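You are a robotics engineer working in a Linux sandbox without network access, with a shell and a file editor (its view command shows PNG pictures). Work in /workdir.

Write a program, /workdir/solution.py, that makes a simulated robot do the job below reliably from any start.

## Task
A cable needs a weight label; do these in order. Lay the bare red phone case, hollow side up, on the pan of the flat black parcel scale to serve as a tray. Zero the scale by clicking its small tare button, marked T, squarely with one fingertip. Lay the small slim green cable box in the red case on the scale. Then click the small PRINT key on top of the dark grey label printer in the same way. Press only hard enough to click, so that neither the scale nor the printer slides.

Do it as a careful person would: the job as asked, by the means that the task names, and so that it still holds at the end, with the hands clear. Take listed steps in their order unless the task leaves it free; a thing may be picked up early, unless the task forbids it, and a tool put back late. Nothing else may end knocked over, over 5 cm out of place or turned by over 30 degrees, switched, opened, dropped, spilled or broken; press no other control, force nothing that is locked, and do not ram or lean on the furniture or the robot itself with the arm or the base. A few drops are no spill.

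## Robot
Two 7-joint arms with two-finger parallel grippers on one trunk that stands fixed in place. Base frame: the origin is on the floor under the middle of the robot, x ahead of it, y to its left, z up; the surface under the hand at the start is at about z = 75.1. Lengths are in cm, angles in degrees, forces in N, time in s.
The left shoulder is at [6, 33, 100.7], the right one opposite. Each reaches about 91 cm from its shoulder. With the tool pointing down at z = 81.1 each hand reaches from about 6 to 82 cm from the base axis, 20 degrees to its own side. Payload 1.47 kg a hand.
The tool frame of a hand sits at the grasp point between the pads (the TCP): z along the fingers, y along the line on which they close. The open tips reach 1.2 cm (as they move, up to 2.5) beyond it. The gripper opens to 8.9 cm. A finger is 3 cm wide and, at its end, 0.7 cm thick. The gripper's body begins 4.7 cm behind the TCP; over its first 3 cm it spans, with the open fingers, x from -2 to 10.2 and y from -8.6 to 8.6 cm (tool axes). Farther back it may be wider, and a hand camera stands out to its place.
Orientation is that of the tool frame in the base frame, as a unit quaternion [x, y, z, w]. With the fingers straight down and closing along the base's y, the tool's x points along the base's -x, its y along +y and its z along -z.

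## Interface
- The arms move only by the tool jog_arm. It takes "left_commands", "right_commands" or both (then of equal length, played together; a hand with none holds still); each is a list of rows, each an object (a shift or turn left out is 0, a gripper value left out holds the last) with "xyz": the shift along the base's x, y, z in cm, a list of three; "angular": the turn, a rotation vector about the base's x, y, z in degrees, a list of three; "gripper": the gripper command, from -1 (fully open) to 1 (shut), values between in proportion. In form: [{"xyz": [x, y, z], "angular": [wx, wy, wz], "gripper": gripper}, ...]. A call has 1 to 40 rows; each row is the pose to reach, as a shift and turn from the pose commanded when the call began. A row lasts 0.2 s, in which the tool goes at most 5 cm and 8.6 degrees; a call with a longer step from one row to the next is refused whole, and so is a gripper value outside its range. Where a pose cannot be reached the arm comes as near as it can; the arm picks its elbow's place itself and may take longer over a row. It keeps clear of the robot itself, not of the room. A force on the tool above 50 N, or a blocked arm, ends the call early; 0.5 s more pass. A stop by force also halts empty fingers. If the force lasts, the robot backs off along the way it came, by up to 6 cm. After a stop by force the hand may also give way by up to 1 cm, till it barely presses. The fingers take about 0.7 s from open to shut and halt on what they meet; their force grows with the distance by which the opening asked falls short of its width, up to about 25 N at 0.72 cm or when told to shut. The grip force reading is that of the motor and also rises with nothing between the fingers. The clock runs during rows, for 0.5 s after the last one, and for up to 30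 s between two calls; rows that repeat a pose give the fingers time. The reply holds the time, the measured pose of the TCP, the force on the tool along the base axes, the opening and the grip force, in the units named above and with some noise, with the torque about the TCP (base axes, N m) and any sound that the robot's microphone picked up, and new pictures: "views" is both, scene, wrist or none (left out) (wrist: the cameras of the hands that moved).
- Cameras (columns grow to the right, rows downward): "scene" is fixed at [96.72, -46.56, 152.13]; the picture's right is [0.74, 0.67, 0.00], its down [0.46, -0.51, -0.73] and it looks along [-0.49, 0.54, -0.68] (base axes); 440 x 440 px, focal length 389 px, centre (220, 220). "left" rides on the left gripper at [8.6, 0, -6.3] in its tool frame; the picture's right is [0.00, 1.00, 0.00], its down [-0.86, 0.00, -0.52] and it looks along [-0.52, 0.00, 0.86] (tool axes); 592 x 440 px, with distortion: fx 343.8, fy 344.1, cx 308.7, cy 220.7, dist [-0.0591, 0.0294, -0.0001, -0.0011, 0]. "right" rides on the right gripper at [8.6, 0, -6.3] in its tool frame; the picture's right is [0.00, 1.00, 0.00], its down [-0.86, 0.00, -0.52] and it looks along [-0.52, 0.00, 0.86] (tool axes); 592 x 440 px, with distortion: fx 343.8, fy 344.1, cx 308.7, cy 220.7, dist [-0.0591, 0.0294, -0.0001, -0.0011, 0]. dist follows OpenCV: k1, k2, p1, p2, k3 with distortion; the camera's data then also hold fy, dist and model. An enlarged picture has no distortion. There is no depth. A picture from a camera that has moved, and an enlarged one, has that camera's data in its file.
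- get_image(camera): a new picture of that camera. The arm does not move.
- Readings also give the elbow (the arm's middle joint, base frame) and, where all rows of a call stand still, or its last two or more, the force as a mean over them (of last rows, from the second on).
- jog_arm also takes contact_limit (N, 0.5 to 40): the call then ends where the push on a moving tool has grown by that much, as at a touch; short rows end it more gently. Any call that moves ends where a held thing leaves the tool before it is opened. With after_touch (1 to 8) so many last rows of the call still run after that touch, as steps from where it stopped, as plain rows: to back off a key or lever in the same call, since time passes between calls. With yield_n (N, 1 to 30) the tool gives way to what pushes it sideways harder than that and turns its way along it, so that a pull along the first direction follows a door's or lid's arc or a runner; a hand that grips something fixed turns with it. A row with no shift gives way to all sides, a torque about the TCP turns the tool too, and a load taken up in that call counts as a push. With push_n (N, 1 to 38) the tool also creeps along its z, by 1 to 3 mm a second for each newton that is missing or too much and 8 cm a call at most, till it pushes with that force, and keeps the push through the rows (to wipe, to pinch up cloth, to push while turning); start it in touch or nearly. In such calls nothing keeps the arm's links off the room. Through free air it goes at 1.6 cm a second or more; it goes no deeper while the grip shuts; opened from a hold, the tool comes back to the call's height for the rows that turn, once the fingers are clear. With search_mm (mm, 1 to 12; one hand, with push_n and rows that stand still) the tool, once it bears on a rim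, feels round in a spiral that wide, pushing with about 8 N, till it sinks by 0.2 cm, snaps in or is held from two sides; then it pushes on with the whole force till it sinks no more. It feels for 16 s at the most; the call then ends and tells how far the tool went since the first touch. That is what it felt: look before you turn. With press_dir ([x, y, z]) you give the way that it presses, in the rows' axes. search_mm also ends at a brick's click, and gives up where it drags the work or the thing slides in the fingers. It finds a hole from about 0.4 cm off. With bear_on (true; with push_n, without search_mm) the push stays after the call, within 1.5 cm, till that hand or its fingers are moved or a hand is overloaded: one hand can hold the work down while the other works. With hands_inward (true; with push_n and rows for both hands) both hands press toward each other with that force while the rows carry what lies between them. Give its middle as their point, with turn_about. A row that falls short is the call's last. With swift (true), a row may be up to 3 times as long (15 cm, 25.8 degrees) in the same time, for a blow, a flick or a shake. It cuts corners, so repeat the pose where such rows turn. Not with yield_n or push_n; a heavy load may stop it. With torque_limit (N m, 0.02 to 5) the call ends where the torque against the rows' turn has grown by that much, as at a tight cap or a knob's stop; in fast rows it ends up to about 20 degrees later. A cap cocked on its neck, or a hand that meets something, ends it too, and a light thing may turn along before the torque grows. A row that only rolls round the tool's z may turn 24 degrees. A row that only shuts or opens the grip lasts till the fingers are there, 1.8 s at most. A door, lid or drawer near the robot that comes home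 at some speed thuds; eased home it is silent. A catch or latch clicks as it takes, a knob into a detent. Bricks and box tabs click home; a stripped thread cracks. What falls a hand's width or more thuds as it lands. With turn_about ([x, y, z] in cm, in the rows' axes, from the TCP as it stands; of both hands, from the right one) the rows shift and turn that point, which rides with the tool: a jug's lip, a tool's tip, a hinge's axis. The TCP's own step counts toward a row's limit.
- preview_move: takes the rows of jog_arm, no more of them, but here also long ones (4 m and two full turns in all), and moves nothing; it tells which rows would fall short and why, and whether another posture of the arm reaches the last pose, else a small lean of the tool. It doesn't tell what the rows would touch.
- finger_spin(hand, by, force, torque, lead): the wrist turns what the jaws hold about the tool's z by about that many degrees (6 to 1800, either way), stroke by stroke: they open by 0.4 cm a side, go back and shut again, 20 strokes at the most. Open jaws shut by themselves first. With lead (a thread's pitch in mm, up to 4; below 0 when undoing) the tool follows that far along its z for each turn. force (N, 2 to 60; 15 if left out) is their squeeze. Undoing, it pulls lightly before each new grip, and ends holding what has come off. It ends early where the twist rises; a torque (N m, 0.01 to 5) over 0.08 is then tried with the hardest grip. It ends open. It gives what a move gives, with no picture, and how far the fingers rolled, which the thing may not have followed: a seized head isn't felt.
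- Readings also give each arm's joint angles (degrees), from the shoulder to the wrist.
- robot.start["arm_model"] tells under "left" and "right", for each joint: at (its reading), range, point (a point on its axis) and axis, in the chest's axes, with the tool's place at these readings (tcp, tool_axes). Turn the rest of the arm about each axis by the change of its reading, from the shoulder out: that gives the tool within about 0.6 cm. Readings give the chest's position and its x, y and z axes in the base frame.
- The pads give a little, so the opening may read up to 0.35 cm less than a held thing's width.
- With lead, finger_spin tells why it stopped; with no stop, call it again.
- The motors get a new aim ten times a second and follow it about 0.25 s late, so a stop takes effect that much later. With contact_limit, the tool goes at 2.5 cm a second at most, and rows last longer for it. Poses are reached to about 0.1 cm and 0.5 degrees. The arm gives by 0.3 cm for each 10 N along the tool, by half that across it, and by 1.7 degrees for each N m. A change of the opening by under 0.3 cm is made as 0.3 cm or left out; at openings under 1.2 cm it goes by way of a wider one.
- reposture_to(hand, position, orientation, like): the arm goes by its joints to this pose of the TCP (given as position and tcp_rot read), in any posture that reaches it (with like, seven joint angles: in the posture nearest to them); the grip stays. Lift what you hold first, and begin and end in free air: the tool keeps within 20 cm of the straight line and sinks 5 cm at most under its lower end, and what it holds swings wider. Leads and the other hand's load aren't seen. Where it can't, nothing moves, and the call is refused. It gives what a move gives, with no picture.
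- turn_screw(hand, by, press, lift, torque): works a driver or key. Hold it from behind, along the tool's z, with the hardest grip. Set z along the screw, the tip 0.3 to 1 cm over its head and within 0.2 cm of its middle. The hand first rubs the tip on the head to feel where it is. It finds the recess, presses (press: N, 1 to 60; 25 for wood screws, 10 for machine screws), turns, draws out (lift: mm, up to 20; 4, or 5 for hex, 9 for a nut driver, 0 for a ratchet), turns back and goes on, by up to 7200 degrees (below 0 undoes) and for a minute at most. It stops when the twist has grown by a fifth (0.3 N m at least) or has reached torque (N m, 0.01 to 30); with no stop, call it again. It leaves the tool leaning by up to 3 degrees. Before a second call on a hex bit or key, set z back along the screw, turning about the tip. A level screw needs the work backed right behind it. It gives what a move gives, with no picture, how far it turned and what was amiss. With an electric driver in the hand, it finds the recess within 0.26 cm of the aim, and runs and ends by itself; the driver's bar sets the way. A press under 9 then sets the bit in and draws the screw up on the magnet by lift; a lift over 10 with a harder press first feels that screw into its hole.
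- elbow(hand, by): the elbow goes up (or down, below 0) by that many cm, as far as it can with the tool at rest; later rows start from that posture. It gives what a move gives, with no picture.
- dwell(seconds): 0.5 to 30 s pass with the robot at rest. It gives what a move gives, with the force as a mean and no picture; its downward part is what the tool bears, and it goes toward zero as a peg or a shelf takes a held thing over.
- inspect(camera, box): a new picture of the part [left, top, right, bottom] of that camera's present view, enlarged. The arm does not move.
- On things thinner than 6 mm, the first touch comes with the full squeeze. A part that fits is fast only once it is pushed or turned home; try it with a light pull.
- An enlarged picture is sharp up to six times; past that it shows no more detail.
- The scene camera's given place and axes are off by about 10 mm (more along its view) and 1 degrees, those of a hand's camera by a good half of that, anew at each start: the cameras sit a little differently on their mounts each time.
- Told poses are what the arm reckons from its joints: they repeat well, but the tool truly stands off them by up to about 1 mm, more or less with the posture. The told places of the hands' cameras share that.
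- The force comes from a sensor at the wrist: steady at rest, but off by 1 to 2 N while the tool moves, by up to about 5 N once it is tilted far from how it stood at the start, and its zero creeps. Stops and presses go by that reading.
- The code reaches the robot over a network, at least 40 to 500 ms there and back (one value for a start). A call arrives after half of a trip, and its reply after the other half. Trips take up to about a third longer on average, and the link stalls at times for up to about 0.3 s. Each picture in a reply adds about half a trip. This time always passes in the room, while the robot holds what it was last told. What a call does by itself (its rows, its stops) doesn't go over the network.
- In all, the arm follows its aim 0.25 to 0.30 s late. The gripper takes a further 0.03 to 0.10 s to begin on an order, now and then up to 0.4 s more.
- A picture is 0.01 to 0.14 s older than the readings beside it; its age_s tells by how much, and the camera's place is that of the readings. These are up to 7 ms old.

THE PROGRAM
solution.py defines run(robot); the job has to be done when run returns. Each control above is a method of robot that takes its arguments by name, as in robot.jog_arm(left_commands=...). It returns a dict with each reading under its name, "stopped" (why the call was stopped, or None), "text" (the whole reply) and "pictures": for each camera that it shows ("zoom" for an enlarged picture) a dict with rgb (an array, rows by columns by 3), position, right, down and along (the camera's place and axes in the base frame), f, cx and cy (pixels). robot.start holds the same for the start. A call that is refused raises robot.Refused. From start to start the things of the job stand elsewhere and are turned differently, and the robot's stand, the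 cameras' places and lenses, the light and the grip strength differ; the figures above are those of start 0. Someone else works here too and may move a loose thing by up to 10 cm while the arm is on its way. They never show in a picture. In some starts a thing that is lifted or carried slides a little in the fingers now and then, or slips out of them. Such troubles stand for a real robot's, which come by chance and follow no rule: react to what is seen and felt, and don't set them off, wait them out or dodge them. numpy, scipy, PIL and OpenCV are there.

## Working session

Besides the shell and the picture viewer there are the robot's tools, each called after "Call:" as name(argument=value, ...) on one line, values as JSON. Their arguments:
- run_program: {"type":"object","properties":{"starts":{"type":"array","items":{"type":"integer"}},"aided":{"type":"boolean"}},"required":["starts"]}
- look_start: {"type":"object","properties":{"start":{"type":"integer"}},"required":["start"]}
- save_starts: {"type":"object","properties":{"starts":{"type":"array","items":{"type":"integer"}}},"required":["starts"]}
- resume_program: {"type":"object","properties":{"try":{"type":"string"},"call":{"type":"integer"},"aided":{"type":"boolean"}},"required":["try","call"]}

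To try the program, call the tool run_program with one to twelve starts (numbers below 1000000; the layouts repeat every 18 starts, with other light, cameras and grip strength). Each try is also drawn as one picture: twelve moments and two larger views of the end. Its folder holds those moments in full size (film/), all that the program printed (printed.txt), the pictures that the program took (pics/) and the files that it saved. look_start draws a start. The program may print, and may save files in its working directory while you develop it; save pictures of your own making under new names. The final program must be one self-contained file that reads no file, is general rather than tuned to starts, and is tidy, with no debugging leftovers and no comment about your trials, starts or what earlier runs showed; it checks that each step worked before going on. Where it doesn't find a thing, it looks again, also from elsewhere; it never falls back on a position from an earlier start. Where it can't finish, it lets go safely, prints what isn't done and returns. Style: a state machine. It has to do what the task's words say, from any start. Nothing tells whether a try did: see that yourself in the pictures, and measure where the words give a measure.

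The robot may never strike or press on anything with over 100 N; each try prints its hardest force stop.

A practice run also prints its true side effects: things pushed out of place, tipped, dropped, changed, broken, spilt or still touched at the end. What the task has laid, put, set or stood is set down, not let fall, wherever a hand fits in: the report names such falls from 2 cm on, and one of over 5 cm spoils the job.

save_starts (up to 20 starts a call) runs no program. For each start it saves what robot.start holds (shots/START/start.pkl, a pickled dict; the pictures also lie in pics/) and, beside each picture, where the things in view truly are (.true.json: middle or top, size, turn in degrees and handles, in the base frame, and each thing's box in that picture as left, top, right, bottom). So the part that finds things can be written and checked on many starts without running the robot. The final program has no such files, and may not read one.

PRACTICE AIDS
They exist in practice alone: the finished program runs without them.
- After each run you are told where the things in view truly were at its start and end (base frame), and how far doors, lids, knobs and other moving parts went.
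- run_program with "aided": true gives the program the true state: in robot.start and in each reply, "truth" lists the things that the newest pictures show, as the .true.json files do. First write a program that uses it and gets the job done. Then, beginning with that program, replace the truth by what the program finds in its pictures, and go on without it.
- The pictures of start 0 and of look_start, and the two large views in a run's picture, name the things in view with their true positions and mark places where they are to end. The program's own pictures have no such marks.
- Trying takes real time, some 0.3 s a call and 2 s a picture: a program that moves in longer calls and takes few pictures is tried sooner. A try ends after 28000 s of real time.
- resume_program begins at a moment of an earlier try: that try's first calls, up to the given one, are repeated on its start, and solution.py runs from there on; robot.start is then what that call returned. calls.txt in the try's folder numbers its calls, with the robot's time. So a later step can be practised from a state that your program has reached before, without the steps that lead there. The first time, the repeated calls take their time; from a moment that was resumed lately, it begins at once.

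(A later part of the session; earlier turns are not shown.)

View /workdir/dev/s.jpg

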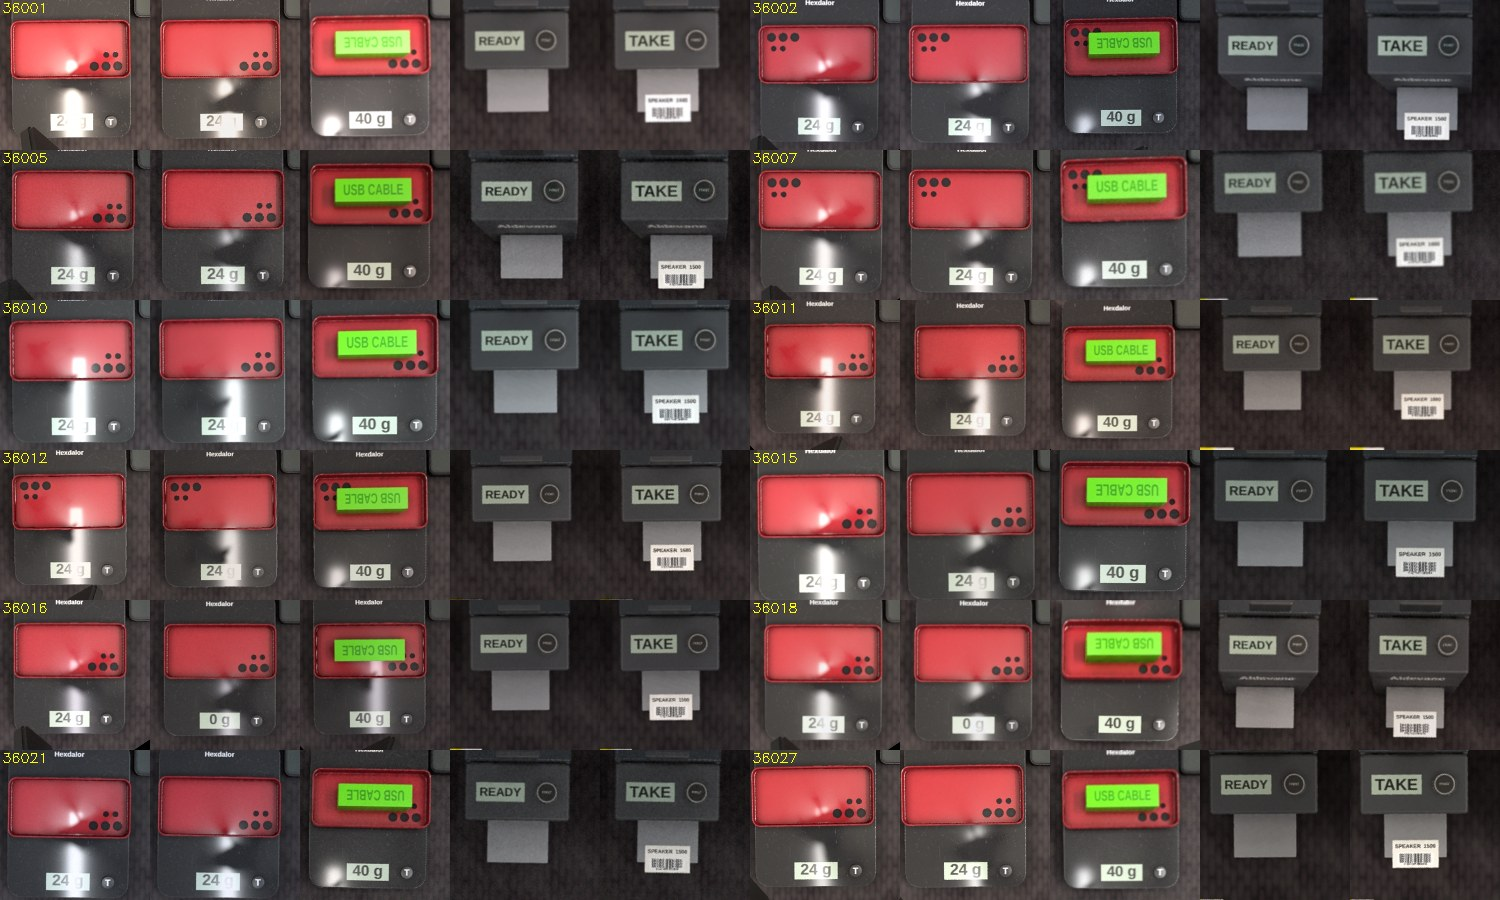

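Call:
run_program(starts=[500003,512346,623457,734564,845675,956788,167894,278903,389016,490127,601238,712349])

```text
start 500003: the program ran to its end; ended at 259 s after 159 calls; force stops 0; side effects: none; picture: runs/019_start500003/film.png
truly, at the start (base frame, cm): bare phone case middle [37.7, 9.2, 76.5], turned -173.0 degrees; parcel scale pan top [45.8, -11.4, 77.7], turned -89.0 degrees; parcel scale tare button middle [35.5, -17.1, 77.8], slid to -0.0 (shut 0.0, open 0.2); cable box middle [27.7, 22.0, 76.8], turned -161.0 degrees; red phone case top [37.7, 9.2, 76.1], turned -173.0 degrees; print key middle [84.4, 5.5, 84.1], slid to -0.0 (shut 0.0, open 0.2); parcel scale middle [44.0, -11.4, 76.8], turned -89.0 degrees; empty yellow-topped sleeve middle [58.4, 18.3, 76.0]; bare phone case middle [55.8, 30.8, 76.5], turned -85.0 degrees; packed phone case middle [59.0, 5.3, 76.5], turned -89.0 degrees; screen glass middle [58.2, -24.2, 76.9], turned -89.0 degrees; customer phone middle [58.2, -24.2, 76.4], turned -89.0 degrees; bare phone case middle [55.6, 40.3, 76.5], turned -91.0 degrees; sponge middle [57.4, -37.2, 77.5]
truly, at the end (base frame, cm): bare phone case middle [45.8, -11.2, 78.3], turned -179.0 degrees; parcel scale pan top [45.8, -11.4, 77.7], turned -89.0 degrees; parcel scale tare button middle [35.5, -17.1, 77.8], slid to -0.0 (shut 0.0, open 0.2); cable box middle [45.8, -11.2, 78.8], turned -179.0 degrees; red phone case top [45.8, -11.2, 77.9], turned -179.0 degrees; print key middle [84.4, 5.5, 84.1], slid to -0.0 (shut 0.0, open 0.2)
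truly, parts that move: parcel scale tare button slides from 0 (shut) to 2 (open) mm: -0 at the start, -0 to 2 on the way, -0 at the end; print key slides from 0 (shut) to 2 (open) mm: -0 at the start, -0 to 1.5 on the way, -0 at the end; curing lamp start key slides from 0 (shut) to 2 (open) mm: -0 at the start, -0 to -0 on the way, -0 at the end; curing lamp drawer slides from 0 (shut) to 175 (open) mm: 0 at the start, 0 to 0 on the way, 0 at the end; label printer lid turns from 0 (shut) to 105 (open) degrees: -0 at the start, -0 to -0 on the way, -0 at the end; sealer time dial turns from -45 (shut) to 45 (open) degrees: -45 at the start, -45 to -45 on the way, -45 at the end
LAY_CASE: the red case slipped out of the fingers
LAY_BOX: stopped in row 7 (left hand): the held thing left the tool; the commanded pose is now the measured one
Done: the cable is weighed and its label printed.

start 512346: the program ran to its end; ended at 190 s after 113 calls; force stops 0; side effects: none; picture: runs/019_start512346/film.png
truly, at the start (base frame, cm): bare phone case middle [37.1, 12.9, 76.2], turned 79.0 degrees; parcel scale pan top [48.1, -6.9, 77.4], turned -90.0 degrees; parcel scale tare button middle [37.8, -12.5, 77.5], slid to -0.0 (shut 0.0, open 0.2); cable box middle [29.9, 48.1, 76.5], turned 163.0 degrees; red phone case top [37.1, 12.9, 75.8], turned 79.0 degrees; print key middle [87.0, 9.5, 83.9], slid to -0.0 (shut 0.0, open 0.2); parcel scale middle [46.3, -6.9, 76.5], turned -90.0 degrees; screen glass middle [60.4, -19.8, 76.6], turned -90.0 degrees; customer phone middle [60.4, -19.8, 76.1], turned -90.0 degrees; packed phone case middle [61.5, 9.7, 76.2], turned -90.0 degrees
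truly, at the end (base frame, cm): bare phone case middle [48.0, -6.7, 78.0], turned 0.0 degrees; parcel scale pan top [48.1, -6.9, 77.4], turned -90.0 degrees; parcel scale tare button middle [37.8, -12.5, 77.5], slid to -0.0 (shut 0.0, open 0.2); cable box middle [47.9, -6.9, 78.5], turned 0.0 degrees; red phone case top [48.0, -6.7, 77.6], turned 0.0 degrees; print key middle [87.0, 9.5, 83.9], slid to -0.0 (shut 0.0, open 0.2)
truly, parts that move: parcel scale tare button slides from 0 (shut) to 2 (open) mm: -0 at the start, -0 to 2 on the way, -0 at the end; print key slides from 0 (shut) to 2 (open) mm: -0 at the start, -0 to 1.5 on the way, -0 at the end; curing lamp start key slides from 0 (shut) to 2 (open) mm: -0 at the start, -0 to -0 on the way, -0 at the end; curing lamp drawer slides from 0 (shut) to 175 (open) mm: 0 at the start, 0 to 0 on the way, 0 at the end; label printer lid turns from 0 (shut) to 105 (open) degrees: -0 at the start, -0 to -0 on the way, -0 at the end; sealer time dial turns from -45 (shut) to 45 (open) degrees: -45 at the start, -45 to -45 on the way, -45 at the end; sealer arm turns from -20 (shut) to 0 (open) degrees: -20 at the start, -20 to -20 on the way, -20 at the end
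Done: the cable is weighed and its label printed.

start 623457: the program ran to its end; ended at 255 s after 154 calls; force stops 0; side effects: none; picture: runs/019_start623457/film.png
truly, at the start (base frame, cm): bare phone case middle [39.7, 1.8, 75.0], turned -120.0 degrees; parcel scale pan top [48.2, -21.7, 76.2], turned -97.0 degrees; parcel scale tare button middle [37.2, -26.0, 76.3], slid to -0.0 (shut 0.0, open 0.2); cable box middle [47.3, 24.4, 75.3], turned -162.0 degrees; red phone case top [39.7, 1.8, 74.6], turned -120.0 degrees; print key middle [88.7, -10.1, 82.7], slid to -0.0 (shut 0.0, open 0.2); parcel scale middle [46.4, -21.5, 75.3], turned -97.0 degrees; bare phone case middle [63.7, 18.8, 75.0], turned -93.0 degrees; empty yellow-topped sleeve middle [64.7, 6.1, 74.6]; screen glass middle [58.8, -36.0, 75.4], turned -97.0 degrees; bare phone case middle [64.8, 28.2, 75.0], turned -99.0 degrees; customer phone middle [58.8, -36.0, 74.9], turned -97.0 degrees; packed phone case middle [63.5, -6.9, 75.0], turned -97.0 degrees; sponge middle [56.3, -48.8, 76.0]; sealer time dial middle [76.2, 29.4, 77.8], turned to -45.0 degrees (shut -45.0, open 45.0)
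truly, at the end (base frame, cm): bare phone case middle [48.2, -21.5, 76.8], turned 173.0 degrees; parcel scale pan top [48.2, -21.7, 76.2], turned -97.0 degrees; parcel scale tare button middle [37.2, -26.0, 76.3], slid to -0.0 (shut 0.0, open 0.2); cable box middle [48.1, -21.7, 77.3], turned 173.0 degrees; red phone case top [48.2, -21.5, 76.4], turned 173.0 degrees; print key middle [88.7, -10.1, 82.7], slid to -0.0 (shut 0.0, open 0.2); sponge middle [56.3, -48.8, 76.0]
truly, parts that move: parcel scale tare button slides from 0 (shut) to 2 (open) mm: -0 at the start, -0 to 2 on the way, -0 at the end; print key slides from 0 (shut) to 2 (open) mm: -0 at the start, -0 to 1.5 on the way, -0 at the end; sealer time dial turns from -45 (shut) to 45 (open) degrees: -45 at the start, -45 to -45 on the way, -45 at the end; curing lamp start key slides from 0 (shut) to 2 (open) mm: -0 at the start, -0 to -0 on the way, -0 at the end; label printer lid turns from 0 (shut) to 105 (open) degrees: -0 at the start, -0 to -0 on the way, -0 at the end; curing lamp drawer slides from 0 (shut) to 175 (open) mm: 0 at the start, 0 to 0 on the way, 0 at the end; sealer arm turns from -20 (shut) to 0 (open) degrees: -20 at the start, -20 to -20 on the way, -20 at the end
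LAY_CASE: stopped in row 4 (right hand): the held thing left the tool; the commanded pose is now the measured one
LAY_CASE: stopped in row 9 (right hand): the held thing left the tool; the commanded pose is now the measured one
Done: the cable is weighed and its label printed.

start 734564: the program ran to its end; ended at 213 s after 122 calls; force stops 0; side effects: none; picture: runs/019_start734564/film.png
truly, at the start (base frame, cm): bare phone case middle [40.0, 7.1, 76.3], turned 60.0 degrees; parcel scale pan top [47.8, -16.0, 77.5], turned -95.0 degrees; parcel scale tare button middle [36.9, -20.6, 77.6], slid to -0.0 (shut 0.0, open 0.2); cable box middle [41.6, 23.4, 76.6], turned -1.0 degrees; red phone case top [40.0, 7.1, 75.9], turned 60.0 degrees; print key middle [87.9, -3.2, 84.0], slid to -0.0 (shut 0.0, open 0.2); parcel scale middle [46.0, -15.8, 76.6], turned -95.0 degrees; screen glass middle [58.8, -30.0, 76.7], turned -95.0 degrees; customer phone middle [58.8, -30.0, 76.2], turned -95.0 degrees; packed phone case middle [62.6, -0.7, 76.3], turned -95.0 degrees; sponge middle [56.7, -42.8, 77.4]; curing lamp start key middle [83.2, -21.2, 82.0], slid to -0.0 (shut 0.0, open 0.2); empty yellow-topped sleeve middle [63.4, 12.3, 75.9]; bare phone case middle [62.0, 24.9, 76.3], turned -91.0 degrees
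truly, at the end (base frame, cm): bare phone case middle [47.7, -15.9, 78.1], turned -5.0 degrees; parcel scale pan top [47.8, -16.0, 77.5], turned -95.0 degrees; parcel scale tare button middle [36.9, -20.6, 77.6], slid to -0.0 (shut 0.0, open 0.2); cable box middle [47.8, -16.0, 78.6], turned -5.0 degrees; red phone case top [47.7, -15.9, 77.7], turned -5.0 degrees; print key middle [87.9, -3.2, 84.0], slid to -0.0 (shut 0.0, open 0.2); sponge middle [56.7, -42.8, 77.4]
truly, parts that move: parcel scale tare button slides from 0 (shut) to 2 (open) mm: -0 at the start, -0 to 2 on the way, -0 at the end; print key slides from 0 (shut) to 2 (open) mm: -0 at the start, -0 to 1.5 on the way, -0 at the end; curing lamp start key slides from 0 (shut) to 2 (open) mm: -0 at the start, -0 to -0 on the way, -0 at the end; curing lamp drawer slides from 0 (shut) to 175 (open) mm: 0 at the start, 0 to 0 on the way, 0 at the end; label printer lid turns from 0 (shut) to 105 (open) degrees: -0 at the start, -0 to -0 on the way, -0 at the end; sealer time dial turns from -45 (shut) to 45 (open) degrees: -45 at the start, -45 to -45 on the way, -45 at the end; sealer arm turns from -20 (shut) to 0 (open) degrees: -20 at the start, -20 to -20 on the way, -20 at the end
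Done: the cable is weighed and its label printed.

start 845675: the program ran to its end; ended at 197 s after 126 calls; force stops 0; side effects: none; picture: runs/019_start845675/film.png
truly, at the start (base frame, cm): bare phone case middle [37.7, 9.2, 75.9], turned -173.0 degrees; parcel scale pan top [45.8, -11.4, 77.1], turned -89.0 degrees; parcel scale tare button middle [35.5, -17.1, 77.3], slid to -0.0 (shut 0.0, open 0.2); cable box middle [27.7, 22.0, 76.2], turned -161.0 degrees; red phone case top [37.7, 9.2, 75.5], turned -173.0 degrees; print key middle [84.4, 5.5, 83.6], slid to -0.0 (shut 0.0, open 0.2); parcel scale middle [44.0, -11.4, 76.2], turned -89.0 degrees; screen glass middle [58.2, -24.2, 76.3], turned -89.0 degrees; customer phone middle [58.2, -24.2, 75.8], turned -89.0 degrees; empty yellow-topped sleeve middle [58.4, 18.3, 75.5]; packed phone case middle [59.0, 5.3, 75.9], turned -89.0 degrees; bare phone case middle [55.8, 30.8, 75.9], turned -85.0 degrees; bare phone case middle [55.6, 40.3, 75.9], turned -91.0 degrees; sponge middle [57.4, -37.2, 77.0]
truly, at the end (base frame, cm): bare phone case middle [45.8, -10.9, 77.7], turned -179.0 degrees; parcel scale pan top [45.8, -11.4, 77.1], turned -89.0 degrees; parcel scale tare button middle [35.5, -17.1, 77.3], slid to -0.0 (shut 0.0, open 0.2); cable box middle [45.9, -11.0, 78.2], turned -179.0 degrees; red phone case top [45.8, -10.9, 77.3], turned -179.0 degrees; print key middle [84.4, 5.5, 83.6], slid to -0.0 (shut 0.0, open 0.2)
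truly, parts that move: parcel scale tare button slides from 0 (shut) to 2 (open) mm: -0 at the start, -0 to 2 on the way, -0 at the end; print key slides from 0 (shut) to 2 (open) mm: -0 at the start, -0 to 1.5 on the way, -0 at the end; curing lamp start key slides from 0 (shut) to 2 (open) mm: -0 at the start, -0 to -0 on the way, -0 at the end; curing lamp drawer slides from 0 (shut) to 175 (open) mm: 0 at the start, 0 to 0 on the way, 0 at the end; label printer lid turns from 0 (shut) to 105 (open) degrees: -0 at the start, -0 to -0 on the way, -0 at the end; sealer time dial turns from -45 (shut) to 45 (open) degrees: -45 at the start, -45 to -45 on the way, -45 at the end; sealer arm turns from -20 (shut) to 0 (open) degrees: -20 at the start, -20 to -20 on the way, -20 at the end
TAKE_CASE: the red case is not where it was
Done: the cable is weighed and its label printed.

start 956788: the program ran to its end; ended at 198 s after 118 calls; force stops 0; side effects: none; picture: runs/019_start956788/film.png
truly, at the start (base frame, cm): bare phone case middle [28.0, 13.2, 75.1], turned -132.0 degrees; parcel scale pan top [43.4, -9.2, 76.3], turned -91.0 degrees; cable box middle [30.6, 48.8, 75.4], turned 67.0 degrees; red phone case top [28.0, 13.2, 74.7], turned -132.0 degrees; print key middle [82.5, 6.5, 82.7], slid to -0.0 (shut 0.0, open 0.2); parcel scale middle [41.6, -9.1, 75.4], turned -91.0 degrees; packed phone case middle [57.0, 7.1, 75.1], turned -91.0 degrees; screen glass middle [55.4, -22.3, 75.5], turned -91.0 degrees; customer phone middle [55.4, -22.3, 75.0], turned -91.0 degrees; empty yellow-topped sleeve middle [56.9, 20.1, 74.6]; curing lamp start key middle [79.0, -11.9, 80.7], slid to -0.0 (shut 0.0, open 0.2); sponge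 middle [54.2, -35.3, 76.1]; bare phone case middle [54.7, 32.7, 75.1], turned -87.0 degrees; bare phone case middle [54.8, 42.2, 75.1], turned -93.0 degrees; curing lamp drawer middle [82.0, -8.7, 75.8], slid to 0.0 (shut 0.0, open 17.5)
truly, at the end (base frame, cm): bare phone case middle [43.5, -8.9, 76.9], turned 179.0 degrees; parcel scale pan top [43.4, -9.2, 76.3], turned -91.0 degrees; parcel scale tare button middle [32.9, -14.5, 76.4], slid to -0.0 (shut 0.0, open 0.2); cable box middle [43.4, -8.9, 77.4], turned -1.0 degrees; red phone case top [43.5, -8.9, 76.5], turned 179.0 degrees; print key middle [82.5, 6.5, 82.7], slid to -0.0 (shut 0.0, open 0.2)
truly, parts that move: print key slides from 0 (shut) to 2 (open) mm: -0 at the start, -0 to 1.5 on the way, -0 at the end; curing lamp start key slides from 0 (shut) to 2 (open) mm: -0 at the start, -0 to -0 on the way, -0 at the end; curing lamp drawer slides from 0 (shut) to 175 (open) mm: 0 at the start, 0 to 0 on the way, 0 at the end; parcel scale tare button slides from 0 (shut) to 2 (open) mm: -0 at the start, -0 to 2 on the way, -0 at the end; label printer lid turns from 0 (shut) to 105 (open) degrees: -0 at the start, -0 to -0 on the way, -0 at the end; sealer arm turns from -20 (shut) to 0 (open) degrees: -20 at the start, -20 to -20 on the way, -20 at the end; sealer time dial turns from -45 (shut) to 45 (open) degrees: -45 at the start, -45 to -45 on the way, -45 at the end
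Done: the cable is weighed and its label printed.

start 167894: the program ran to its end; ended at 239 s after 118 calls; force stops 0; side effects: none; picture: runs/019_start167894/film.png
truly, at the start (base frame, cm): bare phone case middle [26.0, 2.2, 75.4], turned -178.0 degrees; parcel scale pan top [44.1, -13.6, 76.6], turned -93.0 degrees; parcel scale tare button middle [33.4, -18.6, 76.8], slid to -0.0 (shut 0.0, open 0.2); cable box middle [30.6, 37.6, 75.7], turned -46.0 degrees; red phone case top [26.0, 2.2, 75.0], turned -178.0 degrees; print key middle [83.7, 0.6, 83.1], slid to -0.0 (shut 0.0, open 0.2); parcel scale middle [42.3, -13.5, 75.7], turned -93.0 degrees; screen glass middle [55.6, -27.2, 75.8], turned -93.0 degrees; customer phone middle [55.6, -27.2, 75.3], turned -93.0 degrees; empty yellow-topped sleeve middle [58.7, 15.2, 75.0]; bare phone case middle [56.9, 27.8, 75.4], turned -89.0 degrees; sponge middle [54.0, -40.1, 76.5]; packed phone case middle [58.3, 2.2, 75.4], turned -93.0 degrees; bare phone case middle [57.3, 37.3, 75.4], turned -95.0 degrees; curing lamp start key middle [79.6, -17.6, 81.1], slid to -0.0 (shut 0.0, open 0.2); sealer time dial middle [68.6, 39.2, 78.2], turned to -45.0 degrees (shut -45.0, open 45.0)
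truly, at the end (base frame, cm): bare phone case middle [44.1, -13.6, 77.2], turned 177.0 degrees; parcel scale pan top [44.1, -13.6, 76.6], turned -93.0 degrees; parcel scale tare button middle [33.4, -18.6, 76.8], slid to -0.0 (shut 0.0, open 0.2); cable box middle [44.1, -13.5, 77.7], turned 177.0 degrees; red phone case top [44.1, -13.6, 76.8], turned 177.0 degrees; print key middle [83.7, 0.6, 83.1], slid to -0.0 (shut 0.0, open 0.2); sponge middle [54.0, -40.1, 76.5]
truly, parts that move: parcel scale tare button slides from 0 (shut) to 2 (open) mm: -0 at the start, -0 to 2 on the way, -0 at the end; print key slides from 0 (shut) to 2 (open) mm: -0 at the start, -0 to 1.5 on the way, -0 at the end; curing lamp start key slides from 0 (shut) to 2 (open) mm: -0 at the start, -0 to -0 on the way, -0 at the end; sealer time dial turns from -45 (shut) to 45 (open) degrees: -45 at the start, -45 to -45 on the way, -45 at the end; curing lamp drawer slides from 0 (shut) to 175 (open) mm: 0 at the start, 0 to 0 on the way, 0 at the end; label printer lid turns from 0 (shut) to 105 (open) degrees: -0 at the start, -0 to -0 on the way, -0 at the end
Done: the cable is weighed and its label printed.

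start 278903: the program ran to its end; ended at 207 s after 138 calls; force stops 0; side effects: none; picture: runs/019_start278903/film.png
truly, at the start (base frame, cm): bare phone case middle [37.8, 33.0, 75.9], turned -179.0 degrees; parcel scale pan top [48.5, -3.5, 77.2], turned -83.0 degrees; parcel scale tare button middle [38.8, -10.1, 77.3], slid to -0.0 (shut 0.0, open 0.2); cable box middle [22.3, 51.3, 76.3], turned -121.0 degrees; red phone case top [37.8, 33.0, 75.6], turned -179.0 degrees; print key middle [85.3, 17.1, 83.6], slid to -0.0 (shut 0.0, open 0.2); bare phone case middle [54.3, 39.5, 75.9], turned -79.0 degrees; bare phone case middle [53.2, 48.9, 75.9], turned -85.0 degrees; sealer time dial middle [64.0, 52.7, 78.8], turned to -45.0 degrees (shut -45.0, open 45.0); empty yellow-topped sleeve middle [58.2, 27.3, 75.5]; parcel scale middle [46.7, -3.7, 76.3], turned -83.0 degrees; sealer arm middle [79.7, 54.5, 90.6], turned to -20.0 degrees (shut -20.0, open 0.0); packed phone case middle [60.0, 14.4, 76.0], turned -83.0 degrees; desk charger middle [58.3, 70.1, 77.2], turned -83.0 degrees; heat sealer middle [81.8, 45.9, 81.1], turned -83.0 degrees; screen glass middle [62.1, -15.0, 76.4], turned -83.0 degrees
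truly, at the end (base frame, cm): bare phone case middle [48.4, -3.3, 77.7], turned -174.0 degrees; parcel scale pan top [48.5, -3.5, 77.2], turned -83.0 degrees; parcel scale tare button middle [38.8, -10.1, 77.3], slid to -0.0 (shut 0.0, open 0.2); cable box middle [48.4, -3.5, 78.3], turned -173.0 degrees; red phone case top [48.4, -3.3, 77.4], turned -174.0 degrees; print key middle [85.3, 17.1, 83.6], slid to -0.0 (shut 0.0, open 0.2); bare phone case middle [53.2, 48.9, 75.9], turned -85.0 degrees; desk charger middle [58.3, 70.1, 77.2], turned -83.0 degrees
truly, parts that move: parcel scale tare button slides from 0 (shut) to 2 (open) mm: -0 at the start, -0 to 2 on the way, -0 at the end; print key slides from 0 (shut) to 2 (open) mm: -0 at the start, -0 to 1.5 on the way, -0 at the end; sealer time dial turns from -45 (shut) to 45 (open) degrees: -45 at the start, -45 to -45 on the way, -45 at the end; sealer arm turns from -20 (shut) to 0 (open) degrees: -20 at the start, -20 to -20 on the way, -20 at the end; curing lamp start key slides from 0 (shut) to 2 (open) mm: -0 at the start, -0 to -0 on the way, -0 at the end; curing lamp drawer slides from 0 (shut) to 175 (open) mm: 0 at the start, 0 to 0 on the way, 0 at the end; label printer lid turns from 0 (shut) to 105 (open) degrees: -0 at the start, -0 to -0 on the way, -0 at the end
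TAKE_CASE: the red case is not where it was
LAY_CASE: stopped in row 17 (left hand): the held thing left the tool; the commanded pose is now the measured one
Done: the cable is weighed and its label printed.

start 389016: the program ran to its end; ended at 208 s after 130 calls; force stops 0; side effects: none; picture: runs/019_start389016/film.png
truly, at the start (base frame, cm): bare phone case middle [33.0, 12.7, 75.4], turned -147.0 degrees; parcel scale pan top [48.4, -11.5, 76.6], turned -96.0 degrees; parcel scale tare button middle [37.4, -15.8, 76.7], slid to -0.0 (shut 0.0, open 0.2); cable box middle [47.2, 13.3, 75.7], turned -18.0 degrees; red phone case top [33.0, 12.7, 75.0], turned -147.0 degrees; print key middle [88.8, 0.3, 83.0], slid to -0.0 (shut 0.0, open 0.2); parcel scale middle [46.6, -11.3, 75.7], turned -96.0 degrees; screen glass middle [59.1, -25.8, 75.8], turned -96.0 degrees; customer phone middle [59.1, -25.8, 75.3], turned -96.0 degrees; sponge middle [56.6, -38.6, 76.4]; packed phone case middle [63.6, 3.4, 75.4], turned -96.0 degrees
truly, at the end (base frame, cm): bare phone case middle [48.4, -11.1, 77.2], turned 175.0 degrees; parcel scale pan top [48.4, -11.5, 76.6], turned -96.0 degrees; parcel scale tare button middle [37.4, -15.8, 76.7], slid to -0.0 (shut 0.0, open 0.2); cable box middle [48.4, -11.1, 77.7], turned -5.0 degrees; red phone case top [48.4, -11.1, 76.8], turned 175.0 degrees; print key middle [88.8, 0.3, 83.0], slid to -0.0 (shut 0.0, open 0.2)
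truly, parts that move: parcel scale tare button slides from 0 (shut) to 2 (open) mm: -0 at the start, -0 to 2 on the way, -0 at the end; print key slides from 0 (shut) to 2 (open) mm: -0 at the start, -0 to 1.5 on the way, -0 at the end; curing lamp start key slides from 0 (shut) to 2 (open) mm: -0 at the start, -0 to -0 on the way, -0 at the end; curing lamp drawer slides from 0 (shut) to 175 (open) mm: 0 at the start, 0 to 0 on the way, 0 at the end; label printer lid turns from 0 (shut) to 105 (open) degrees: -0 at the start, -0 to -0 on the way, -0 at the end; sealer arm turns from -20 (shut) to 0 (open) degrees: -20 at the start, -20 to -20 on the way, -20 at the end
TAKE_CASE: the red case is not where it was
Done: the cable is weighed and its label printed.

start 490127: the program ran to its end; ended at 211 s after 119 calls; force stops 0; side effects: none; picture: runs/019_start490127/film.png
truly, at the start (base frame, cm): bare phone case middle [42.3, 9.5, 75.5], turned -86.0 degrees; parcel scale pan top [48.7, -16.7, 76.8], turned -94.0 degrees; parcel scale tare button middle [38.0, -21.5, 76.9], slid to -0.0 (shut 0.0, open 0.2); cable box middle [37.0, 40.3, 75.9], turned -180.0 degrees; red phone case top [42.3, 9.5, 75.2], turned -86.0 degrees; print key middle [88.7, -3.4, 83.2], slid to -0.0 (shut 0.0, open 0.2); parcel scale middle [46.9, -16.6, 75.9], turned -94.0 degrees; screen glass middle [60.0, -30.6, 76.0], turned -94.0 degrees; customer phone middle [60.0, -30.6, 75.4], turned -94.0 degrees; packed phone case middle [63.3, -1.2, 75.6], turned -94.0 degrees; sponge middle [58.0, -43.5, 76.6]; empty yellow-topped sleeve middle [64.0, 11.7, 75.1]; bare phone case middle [62.4, 24.4, 75.5], turned -90.0 degrees
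truly, at the end (base frame, cm): bare phone case middle [48.8, -16.6, 77.3], turned 176.0 degrees; parcel scale pan top [48.7, -16.7, 76.8], turned -94.0 degrees; parcel scale tare button middle [38.0, -21.5, 76.9], slid to -0.0 (shut 0.0, open 0.2); cable box middle [48.8, -16.6, 77.9], turned 176.0 degrees; red phone case top [48.8, -16.6, 77.0], turned 176.0 degrees; print key middle [88.7, -3.4, 83.2], slid to -0.0 (shut 0.0, open 0.2)
truly, parts that move: parcel scale tare button slides from 0 (shut) to 2 (open) mm: -0 at the start, -0 to 2 on the way, -0 at the end; print key slides from 0 (shut) to 2 (open) mm: -0 at the start, -0 to 1.5 on the way, -0 at the end; curing lamp start key slides from 0 (shut) to 2 (open) mm: -0 at the start, -0 to -0 on the way, -0 at the end; curing lamp drawer slides from 0 (shut) to 175 (open) mm: 0 at the start, 0 to 0 on the way, 0 at the end; label printer lid turns from 0 (shut) to 105 (open) degrees: -0 at the start, -0 to -0 on the way, -0 at the end; sealer time dial turns from -45 (shut) to 45 (open) degrees: -45 at the start, -45 to -45 on the way, -45 at the end; sealer arm turns from -20 (shut) to 0 (open) degrees: -20 at the start, -20 to -20 on the way, -20 at the end
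Done: the cable is weighed and its label printed.

start 601238: the program ran to its end; ended at 219 s after 138 calls; force stops 0; side effects: none; picture: runs/019_start601238/film.png
truly, at the start (base frame, cm): bare phone case middle [40.0, 7.0, 76.3], turned 60.0 degrees; parcel scale pan top [47.8, -16.0, 77.5], turned -95.0 degrees; parcel scale tare button middle [36.9, -20.6, 77.6], slid to -0.0 (shut 0.0, open 0.2); cable box middle [41.6, 23.4, 76.6], turned -1.0 degrees; red phone case top [40.0, 7.0, 75.9], turned 60.0 degrees; print key middle [87.9, -3.2, 84.0], slid to -0.0 (shut 0.0, open 0.2); parcel scale middle [46.0, -15.8, 76.6], turned -95.0 degrees; bare phone case middle [62.0, 24.9, 76.3], turned -91.0 degrees; empty yellow-topped sleeve middle [63.4, 12.3, 75.9]; packed phone case middle [62.6, -0.7, 76.3], turned -95.0 degrees; bare phone case middle [62.8, 34.4, 76.3], turned -97.0 degrees; screen glass middle [58.8, -30.0, 76.7], turned -95.0 degrees; customer phone middle [58.8, -30.0, 76.2], turned -95.0 degrees
truly, at the end (base frame, cm): bare phone case middle [47.8, -15.8, 78.1], turned -5.0 degrees; parcel scale pan top [47.8, -16.0, 77.5], turned -95.0 degrees; parcel scale tare button middle [36.9, -20.6, 77.6], slid to -0.0 (shut 0.0, open 0.2); cable box middle [47.9, -15.6, 78.6], turned -5.0 degrees; red phone case top [47.8, -15.8, 77.7], turned -5.0 degrees; print key middle [87.9, -3.2, 84.0], slid to -0.0 (shut 0.0, open 0.2); sponge middle [56.7, -42.9, 77.4]
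truly, parts that move: parcel scale tare button slides from 0 (shut) to 2 (open) mm: -0 at the start, -0 to 1.9 on the way, -0 at the end; print key slides from 0 (shut) to 2 (open) mm: -0 at the start, -0 to 1.5 on the way, -0 at the end; curing lamp start key slides from 0 (shut) to 2 (open) mm: -0 at the start, -0 to -0 on the way, -0 at the end; curing lamp drawer slides from 0 (shut) to 175 (open) mm: 0 at the start, 0 to 0 on the way, 0 at the end; label printer lid turns from 0 (shut) to 105 (open) degrees: -0 at the start, -0 to -0 on the way, -0 at the end; sealer time dial turns from -45 (shut) to 45 (open) degrees: -45 at the start, -45 to -45 on the way, -45 at the end
LAY_BOX: stopped in row 5 (left hand): the held thing left the tool; the commanded pose is now the measured one
Done: the cable is weighed and its label printed.

start 712349: the program ran to its end; ended at 245 s after 133 calls; force stops 0; side effects: none; picture: runs/019_start712349/film.png
truly, at the start (base frame, cm): bare phone case middle [37.7, 9.2, 75.4], turned -173.0 degrees; parcel scale pan top [45.8, -11.4, 76.6], turned -89.0 degrees; parcel scale tare button middle [35.5, -17.1, 76.7], slid to -0.0 (shut 0.0, open 0.2); cable box middle [27.7, 22.0, 75.7], turned -161.0 degrees; red phone case top [37.7, 9.2, 75.0], turned -173.0 degrees; print key middle [84.4, 5.5, 83.1], slid to -0.0 (shut 0.0, open 0.2); parcel scale middle [44.0, -11.4, 75.7], turned -89.0 degrees; screen glass middle [58.2, -24.2, 75.8], turned -89.0 degrees; customer phone middle [58.2, -24.2, 75.3], turned -89.0 degrees; packed phone case middle [59.0, 5.3, 75.4], turned -89.0 degrees; empty yellow-topped sleeve middle [58.4, 18.3, 75.0]; bare phone case middle [55.8, 30.8, 75.4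], turned -85.0 degrees
truly, at the end (base frame, cm): bare phone case middle [45.8, -10.9, 77.2], turned -178.0 degrees; parcel scale pan top [45.8, -11.4, 76.6], turned -89.0 degrees; parcel scale tare button middle [35.5, -17.1, 76.7], slid to -0.0 (shut 0.0, open 0.2); cable box middle [45.8, -11.0, 77.7], turned -179.0 degrees; red phone case top [45.8, -10.9, 76.8], turned -178.0 degrees; print key middle [84.4, 5.5, 83.1], slid to -0.0 (shut 0.0, open 0.2)
truly, parts that move: parcel scale tare button slides from 0 (shut) to 2 (open) mm: -0 at the start, -0 to 1.9 on the way, -0 at the end; print key slides from 0 (shut) to 2 (open) mm: -0 at the start, -0 to 1.5 on the way, -0 at the end; curing lamp start key slides from 0 (shut) to 2 (open) mm: -0 at the start, -0 to -0 on the way, -0 at the end; curing lamp drawer slides from 0 (shut) to 175 (open) mm: 0 at the start, 0 to 0 on the way, 0 at the end; label printer lid turns from 0 (shut) to 105 (open) degrees: -0 at the start, -0 to -0 on the way, -0 at the end; sealer time dial turns from -45 (shut) to 45 (open) degrees: -45 at the start, -45 to -45 on the way, -45 at the end; sealer arm turns from -20 (shut) to 0 (open) degrees: -20 at the start, -20 to -20 on the way, -20 at the end
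LAY_CASE: stopped in row 6 (right hand): the held thing left the tool; the commanded pose is now the measured one
Done: the cable is weighed and its label printed.
```

```bash
cd /workdir && python3 dev/proof.py runs/019_*; grep -v "^Done" runs/01[89]_*/printed.txt | cut -c1-110; cmp solution.py dev/core.py && cmp solution.py runs/019_start712349/solution.py && echo same
```

```text
runs/018_start36005/printed.txt:LAY_BOX: stopped in row 7 (left hand): the held thing left the tool; the comma
runs/018_start36007/printed.txt:LAY_CASE: stopped in row 7 (left hand): the held thing left the tool; the comm
runs/019_start278903/printed.txt:TAKE_CASE: the red case is not where it was
runs/019_start278903/printed.txt:LAY_CASE: stopped in row 17 (left hand): the held thing left the tool; the co
runs/019_start389016/printed.txt:TAKE_CASE: the red case is not where it was
runs/019_start500003/printed.txt:LAY_CASE: the red case slipped out of the fingers
runs/019_start500003/printed.txt:LAY_BOX: stopped in row 7 (left hand): the held thing left the tool; the comm
runs/019_start601238/printed.txt:LAY_BOX: stopped in row 5 (left hand): the held thing left the tool; the comm
runs/019_start623457/printed.txt:LAY_CASE: stopped in row 4 (right hand): the held thing left the tool; the co
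runs/019_start623457/printed.txt:LAY_CASE: stopped in row 9 (right hand): the held thing left the tool; the co
runs/019_start712349/printed.txt:LAY_CASE: stopped in row 6 (right hand): the held thing left the tool; the co
runs/019_start845675/printed.txt:TAKE_CASE: the red case is not where it was
same
```

View /workdir/dev/s.jpg

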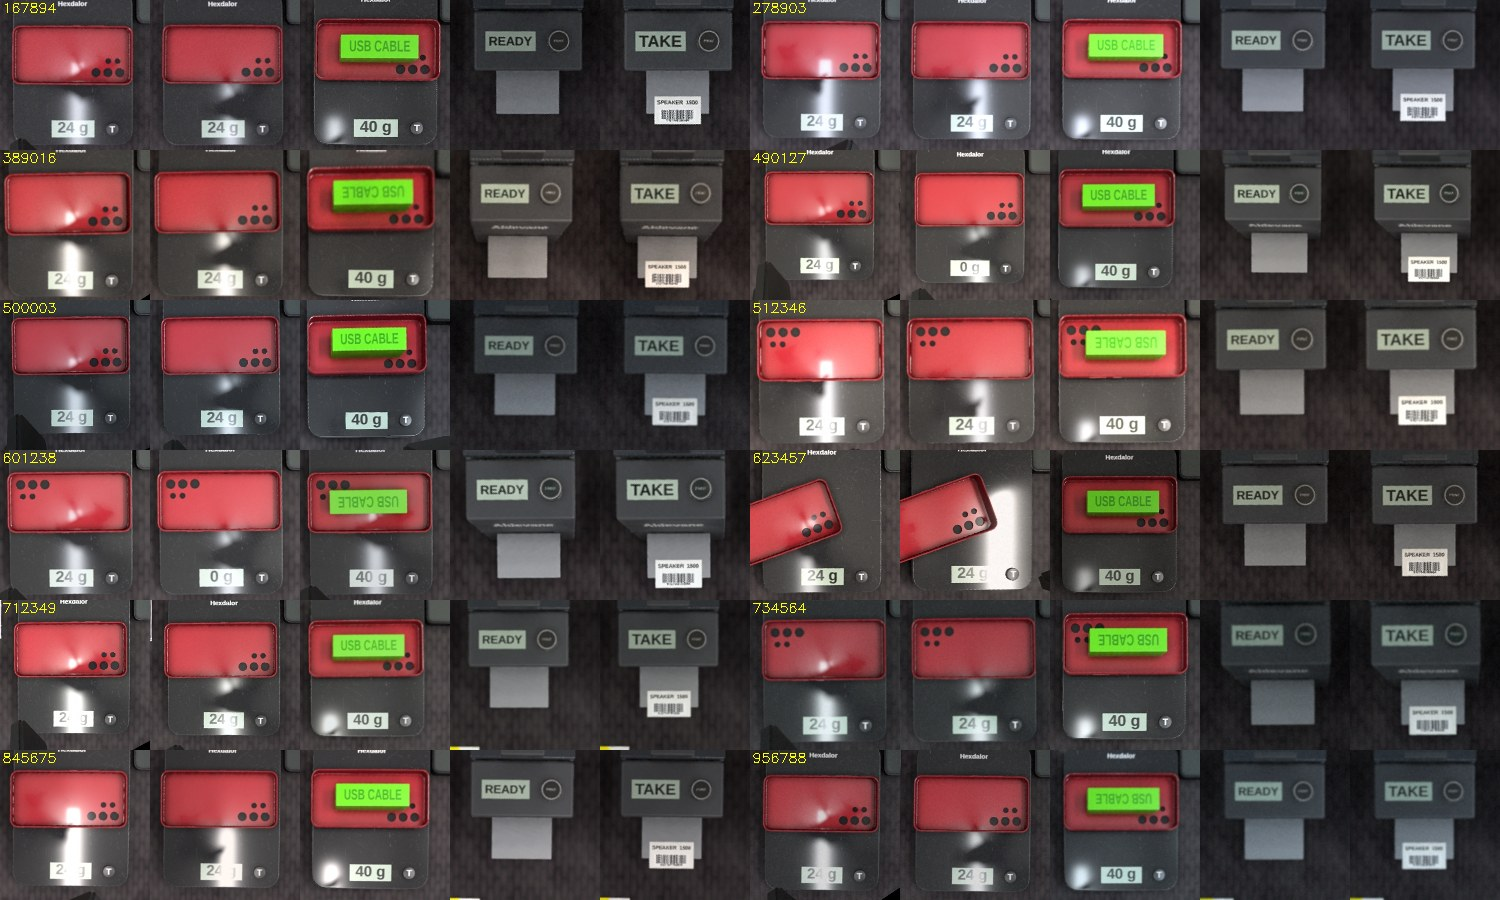

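```bash
cd /workdir && cp solution.py dev/final.py && cat dev/core.py dev/wrap.py > solution.py
```

```text
(no output)
```

Call:
run_program(starts=[500003,623457,712349,601238], aided=true)

```text
start 500003: the program ran to its end; ended at 266 s after 167 calls; force stops 0; side effects: none; picture: runs/020_start500003/film.png
truly, at the start (base frame, cm): bare phone case middle [37.7, 9.2, 76.5], turned -173.0 degrees; parcel scale pan top [45.8, -11.4, 77.7], turned -89.0 degrees; parcel scale tare button middle [35.5, -17.1, 77.8], slid to -0.0 (shut 0.0, open 0.2); cable box middle [27.7, 22.0, 76.8], turned -161.0 degrees; red phone case top [37.7, 9.2, 76.1], turned -173.0 degrees; print key middle [84.4, 5.5, 84.1], slid to -0.0 (shut 0.0, open 0.2); parcel scale middle [44.0, -11.4, 76.8], turned -89.0 degrees; empty yellow-topped sleeve middle [58.4, 18.3, 76.0]; bare phone case middle [55.8, 30.8, 76.5], turned -85.0 degrees; packed phone case middle [59.0, 5.3, 76.5], turned -89.0 degrees; screen glass middle [58.2, -24.2, 76.9], turned -89.0 degrees; customer phone middle [58.2, -24.2, 76.4], turned -89.0 degrees; bare phone case middle [55.6, 40.3, 76.5], turned -91.0 degrees; sponge middle [57.4, -37.2, 77.5]
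truly, at the end (base frame, cm): bare phone case middle [45.7, -11.0, 78.3], turned -178.0 degrees; parcel scale pan top [45.8, -11.4, 77.7], turned -89.0 degrees; parcel scale tare button middle [35.5, -17.1, 77.8], slid to -0.0 (shut 0.0, open 0.2); cable box middle [45.8, -11.1, 78.8], turned -178.0 degrees; red phone case top [45.7, -11.0, 77.9], turned -178.0 degrees; print key middle [84.4, 5.5, 84.1], slid to -0.0 (shut 0.0, open 0.2)
truly, parts that move: parcel scale tare button slides from 0 (shut) to 2 (open) mm: -0 at the start, -0 to 2 on the way, -0 at the end; print key slides from 0 (shut) to 2 (open) mm: -0 at the start, -0 to 1.5 on the way, -0 at the end; curing lamp start key slides from 0 (shut) to 2 (open) mm: -0 at the start, -0 to -0 on the way, -0 at the end; curing lamp drawer slides from 0 (shut) to 175 (open) mm: 0 at the start, 0 to 0 on the way, 0 at the end; label printer lid turns from 0 (shut) to 105 (open) degrees: -0 at the start, -0 to -0 on the way, -0 at the end; sealer time dial turns from -45 (shut) to 45 (open) degrees: -45 at the start, -45 to -45 on the way, -45 at the end
TAKE_CASE: the red case is not where it was
LAY_BOX: the cable box slipped out of the fingers
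LAY_BOX: stopped in row 4 (left hand): the held thing left the tool; the commanded pose is now the measured one
Done: the cable is weighed and its label printed.

start 623457: the program ran to its end; ended at 204 s after 120 calls; force stops 0; side effects: none; picture: runs/020_start623457/film.png
truly, at the start (base frame, cm): bare phone case middle [39.7, 1.8, 75.0], turned -120.0 degrees; parcel scale pan top [48.2, -21.7, 76.2], turned -97.0 degrees; parcel scale tare button middle [37.2, -26.0, 76.3], slid to -0.0 (shut 0.0, open 0.2); cable box middle [47.3, 24.4, 75.3], turned -162.0 degrees; red phone case top [39.7, 1.8, 74.6], turned -120.0 degrees; print key middle [88.7, -10.1, 82.7], slid to -0.0 (shut 0.0, open 0.2); parcel scale middle [46.4, -21.5, 75.3], turned -97.0 degrees; bare phone case middle [63.7, 18.8, 75.0], turned -93.0 degrees; empty yellow-topped sleeve middle [64.7, 6.1, 74.6]; screen glass middle [58.8, -36.0, 75.4], turned -97.0 degrees; bare phone case middle [64.8, 28.2, 75.0], turned -99.0 degrees; customer phone middle [58.8, -36.0, 74.9], turned -97.0 degrees; packed phone case middle [63.5, -6.9, 75.0], turned -97.0 degrees; sponge middle [56.3, -48.8, 76.0]; sealer time dial middle [76.2, 29.4, 77.8], turned to -45.0 degrees (shut -45.0, open 45.0)
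truly, at the end (base frame, cm): bare phone case middle [47.9, -21.6, 76.8], turned 173.0 degrees; parcel scale pan top [48.2, -21.7, 76.2], turned -97.0 degrees; parcel scale tare button middle [37.2, -26.0, 76.3], slid to -0.0 (shut 0.0, open 0.2); cable box middle [47.9, -21.9, 77.3], turned 173.0 degrees; red phone case top [47.9, -21.6, 76.4], turned 173.0 degrees; print key middle [88.7, -10.1, 82.7], slid to -0.0 (shut 0.0, open 0.2); sponge middle [56.3, -48.8, 76.0]
truly, parts that move: parcel scale tare button slides from 0 (shut) to 2 (open) mm: -0 at the start, -0 to 2 on the way, -0 at the end; print key slides from 0 (shut) to 2 (open) mm: -0 at the start, -0 to 1.5 on the way, -0 at the end; sealer time dial turns from -45 (shut) to 45 (open) degrees: -45 at the start, -45 to -45 on the way, -45 at the end; curing lamp start key slides from 0 (shut) to 2 (open) mm: -0 at the start, -0 to -0 on the way, -0 at the end; label printer lid turns from 0 (shut) to 105 (open) degrees: -0 at the start, -0 to -0 on the way, -0 at the end; curing lamp drawer slides from 0 (shut) to 175 (open) mm: 0 at the start, 0 to 0 on the way, 0 at the end; sealer arm turns from -20 (shut) to 0 (open) degrees: -20 at the start, -20 to -20 on the way, -20 at the end
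LAY_CASE: stopped in row 12 (right hand): the held thing left the tool; the commanded pose is now the measured one
Done: the cable is weighed and its label printed.

start 712349: the program ran to its end; ended at 288 s after 151 calls; force stops 0; side effects: none; picture: runs/020_start712349/film.png
truly, at the start (base frame, cm): bare phone case middle [37.7, 9.2, 75.4], turned -173.0 degrees; parcel scale pan top [45.8, -11.4, 76.6], turned -89.0 degrees; parcel scale tare button middle [35.5, -17.1, 76.7], slid to -0.0 (shut 0.0, open 0.2); cable box middle [27.7, 22.0, 75.7], turned -161.0 degrees; red phone case top [37.7, 9.2, 75.0], turned -173.0 degrees; print key middle [84.4, 5.5, 83.1], slid to -0.0 (shut 0.0, open 0.2); parcel scale middle [44.0, -11.4, 75.7], turned -89.0 degrees; screen glass middle [58.2, -24.2, 75.8], turned -89.0 degrees; customer phone middle [58.2, -24.2, 75.3], turned -89.0 degrees; packed phone case middle [59.0, 5.3, 75.4], turned -89.0 degrees; empty yellow-topped sleeve middle [58.4, 18.3, 75.0]; bare phone case middle [55.8, 30.8, 75.4], turned -85.0 degrees
truly, at the end (base frame, cm): bare phone case middle [45.8, -11.2, 77.2], turned -179.0 degrees; parcel scale pan top [45.8, -11.4, 76.6], turned -89.0 degrees; parcel scale tare button middle [35.5, -17.1, 76.7], slid to -0.0 (shut 0.0, open 0.2); cable box middle [45.8, -10.9, 77.7], turned -179.0 degrees; red phone case top [45.8, -11.2, 76.8], turned -179.0 degrees; print key middle [84.4, 5.5, 83.1], slid to -0.0 (shut 0.0, open 0.2)
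truly, parts that move: parcel scale tare button slides from 0 (shut) to 2 (open) mm: -0 at the start, -0 to 2 on the way, -0 at the end; print key slides from 0 (shut) to 2 (open) mm: -0 at the start, -0 to 1.5 on the way, -0 at the end; curing lamp start key slides from 0 (shut) to 2 (open) mm: -0 at the start, -0 to -0 on the way, -0 at the end; curing lamp drawer slides from 0 (shut) to 175 (open) mm: 0 at the start, 0 to 0 on the way, 0 at the end; label printer lid turns from 0 (shut) to 105 (open) degrees: -0 at the start, -0 to -0 on the way, -0 at the end; sealer time dial turns from -45 (shut) to 45 (open) degrees: -45 at the start, -45 to -45 on the way, -45 at the end; sealer arm turns from -20 (shut) to 0 (open) degrees: -20 at the start, -20 to -20 on the way, -20 at the end
TAKE_CASE: the red case is out of sight
LAY_BOX: stopped in row 8 (left hand): the held thing left the tool; the commanded pose is now the measured one
Done: the cable is weighed and its label printed.

start 601238: the program ran to its end; ended at 202 s after 127 calls; force stops 0; side effects: none; picture: runs/020_start601238/film.png
truly, at the start (base frame, cm): bare phone case middle [40.0, 7.0, 76.3], turned 60.0 degrees; parcel scale pan top [47.8, -16.0, 77.5], turned -95.0 degrees; parcel scale tare button middle [36.9, -20.6, 77.6], slid to -0.0 (shut 0.0, open 0.2); cable box middle [41.6, 23.4, 76.6], turned -1.0 degrees; red phone case top [40.0, 7.0, 75.9], turned 60.0 degrees; print key middle [87.9, -3.2, 84.0], slid to -0.0 (shut 0.0, open 0.2); parcel scale middle [46.0, -15.8, 76.6], turned -95.0 degrees; bare phone case middle [62.0, 24.9, 76.3], turned -91.0 degrees; empty yellow-topped sleeve middle [63.4, 12.3, 75.9]; packed phone case middle [62.6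, -0.7, 76.3], turned -95.0 degrees; bare phone case middle [62.8, 34.4, 76.3], turned -97.0 degrees; screen glass middle [58.8, -30.0, 76.7], turned -95.0 degrees; customer phone middle [58.8, -30.0, 76.2], turned -95.0 degrees
truly, at the end (base frame, cm): bare phone case middle [47.8, -15.8, 78.1], turned -5.0 degrees; parcel scale pan top [47.8, -16.0, 77.5], turned -95.0 degrees; parcel scale tare button middle [36.9, -20.6, 77.6], slid to -0.0 (shut 0.0, open 0.2); cable box middle [47.8, -15.8, 78.6], turned -4.0 degrees; red phone case top [47.8, -15.8, 77.7], turned -5.0 degrees; print key middle [87.9, -3.2, 84.0], slid to -0.0 (shut 0.0, open 0.2); sponge middle [56.7, -42.9, 77.4]
truly, parts that move: parcel scale tare button slides from 0 (shut) to 2 (open) mm: -0 at the start, -0 to 2 on the way, -0 at the end; print key slides from 0 (shut) to 2 (open) mm: -0 at the start, -0 to 1.5 on the way, -0 at the end; curing lamp start key slides from 0 (shut) to 2 (open) mm: -0 at the start, -0 to -0 on the way, -0 at the end; curing lamp drawer slides from 0 (shut) to 175 (open) mm: 0 at the start, 0 to 0 on the way, 0 at the end; label printer lid turns from 0 (shut) to 105 (open) degrees: -0 at the start, -0 to -0 on the way, -0 at the end; sealer time dial turns from -45 (shut) to 45 (open) degrees: -45 at the start, -45 to -45 on the way, -45 at the end; sealer arm turns from -20 (shut) to 0 (open) degrees: -20 at the start, -20 to -20 on the way, -20 at the end
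TAKE_CASE: the red case is not where it was
Done: the cable is weighed and its label printed.
```

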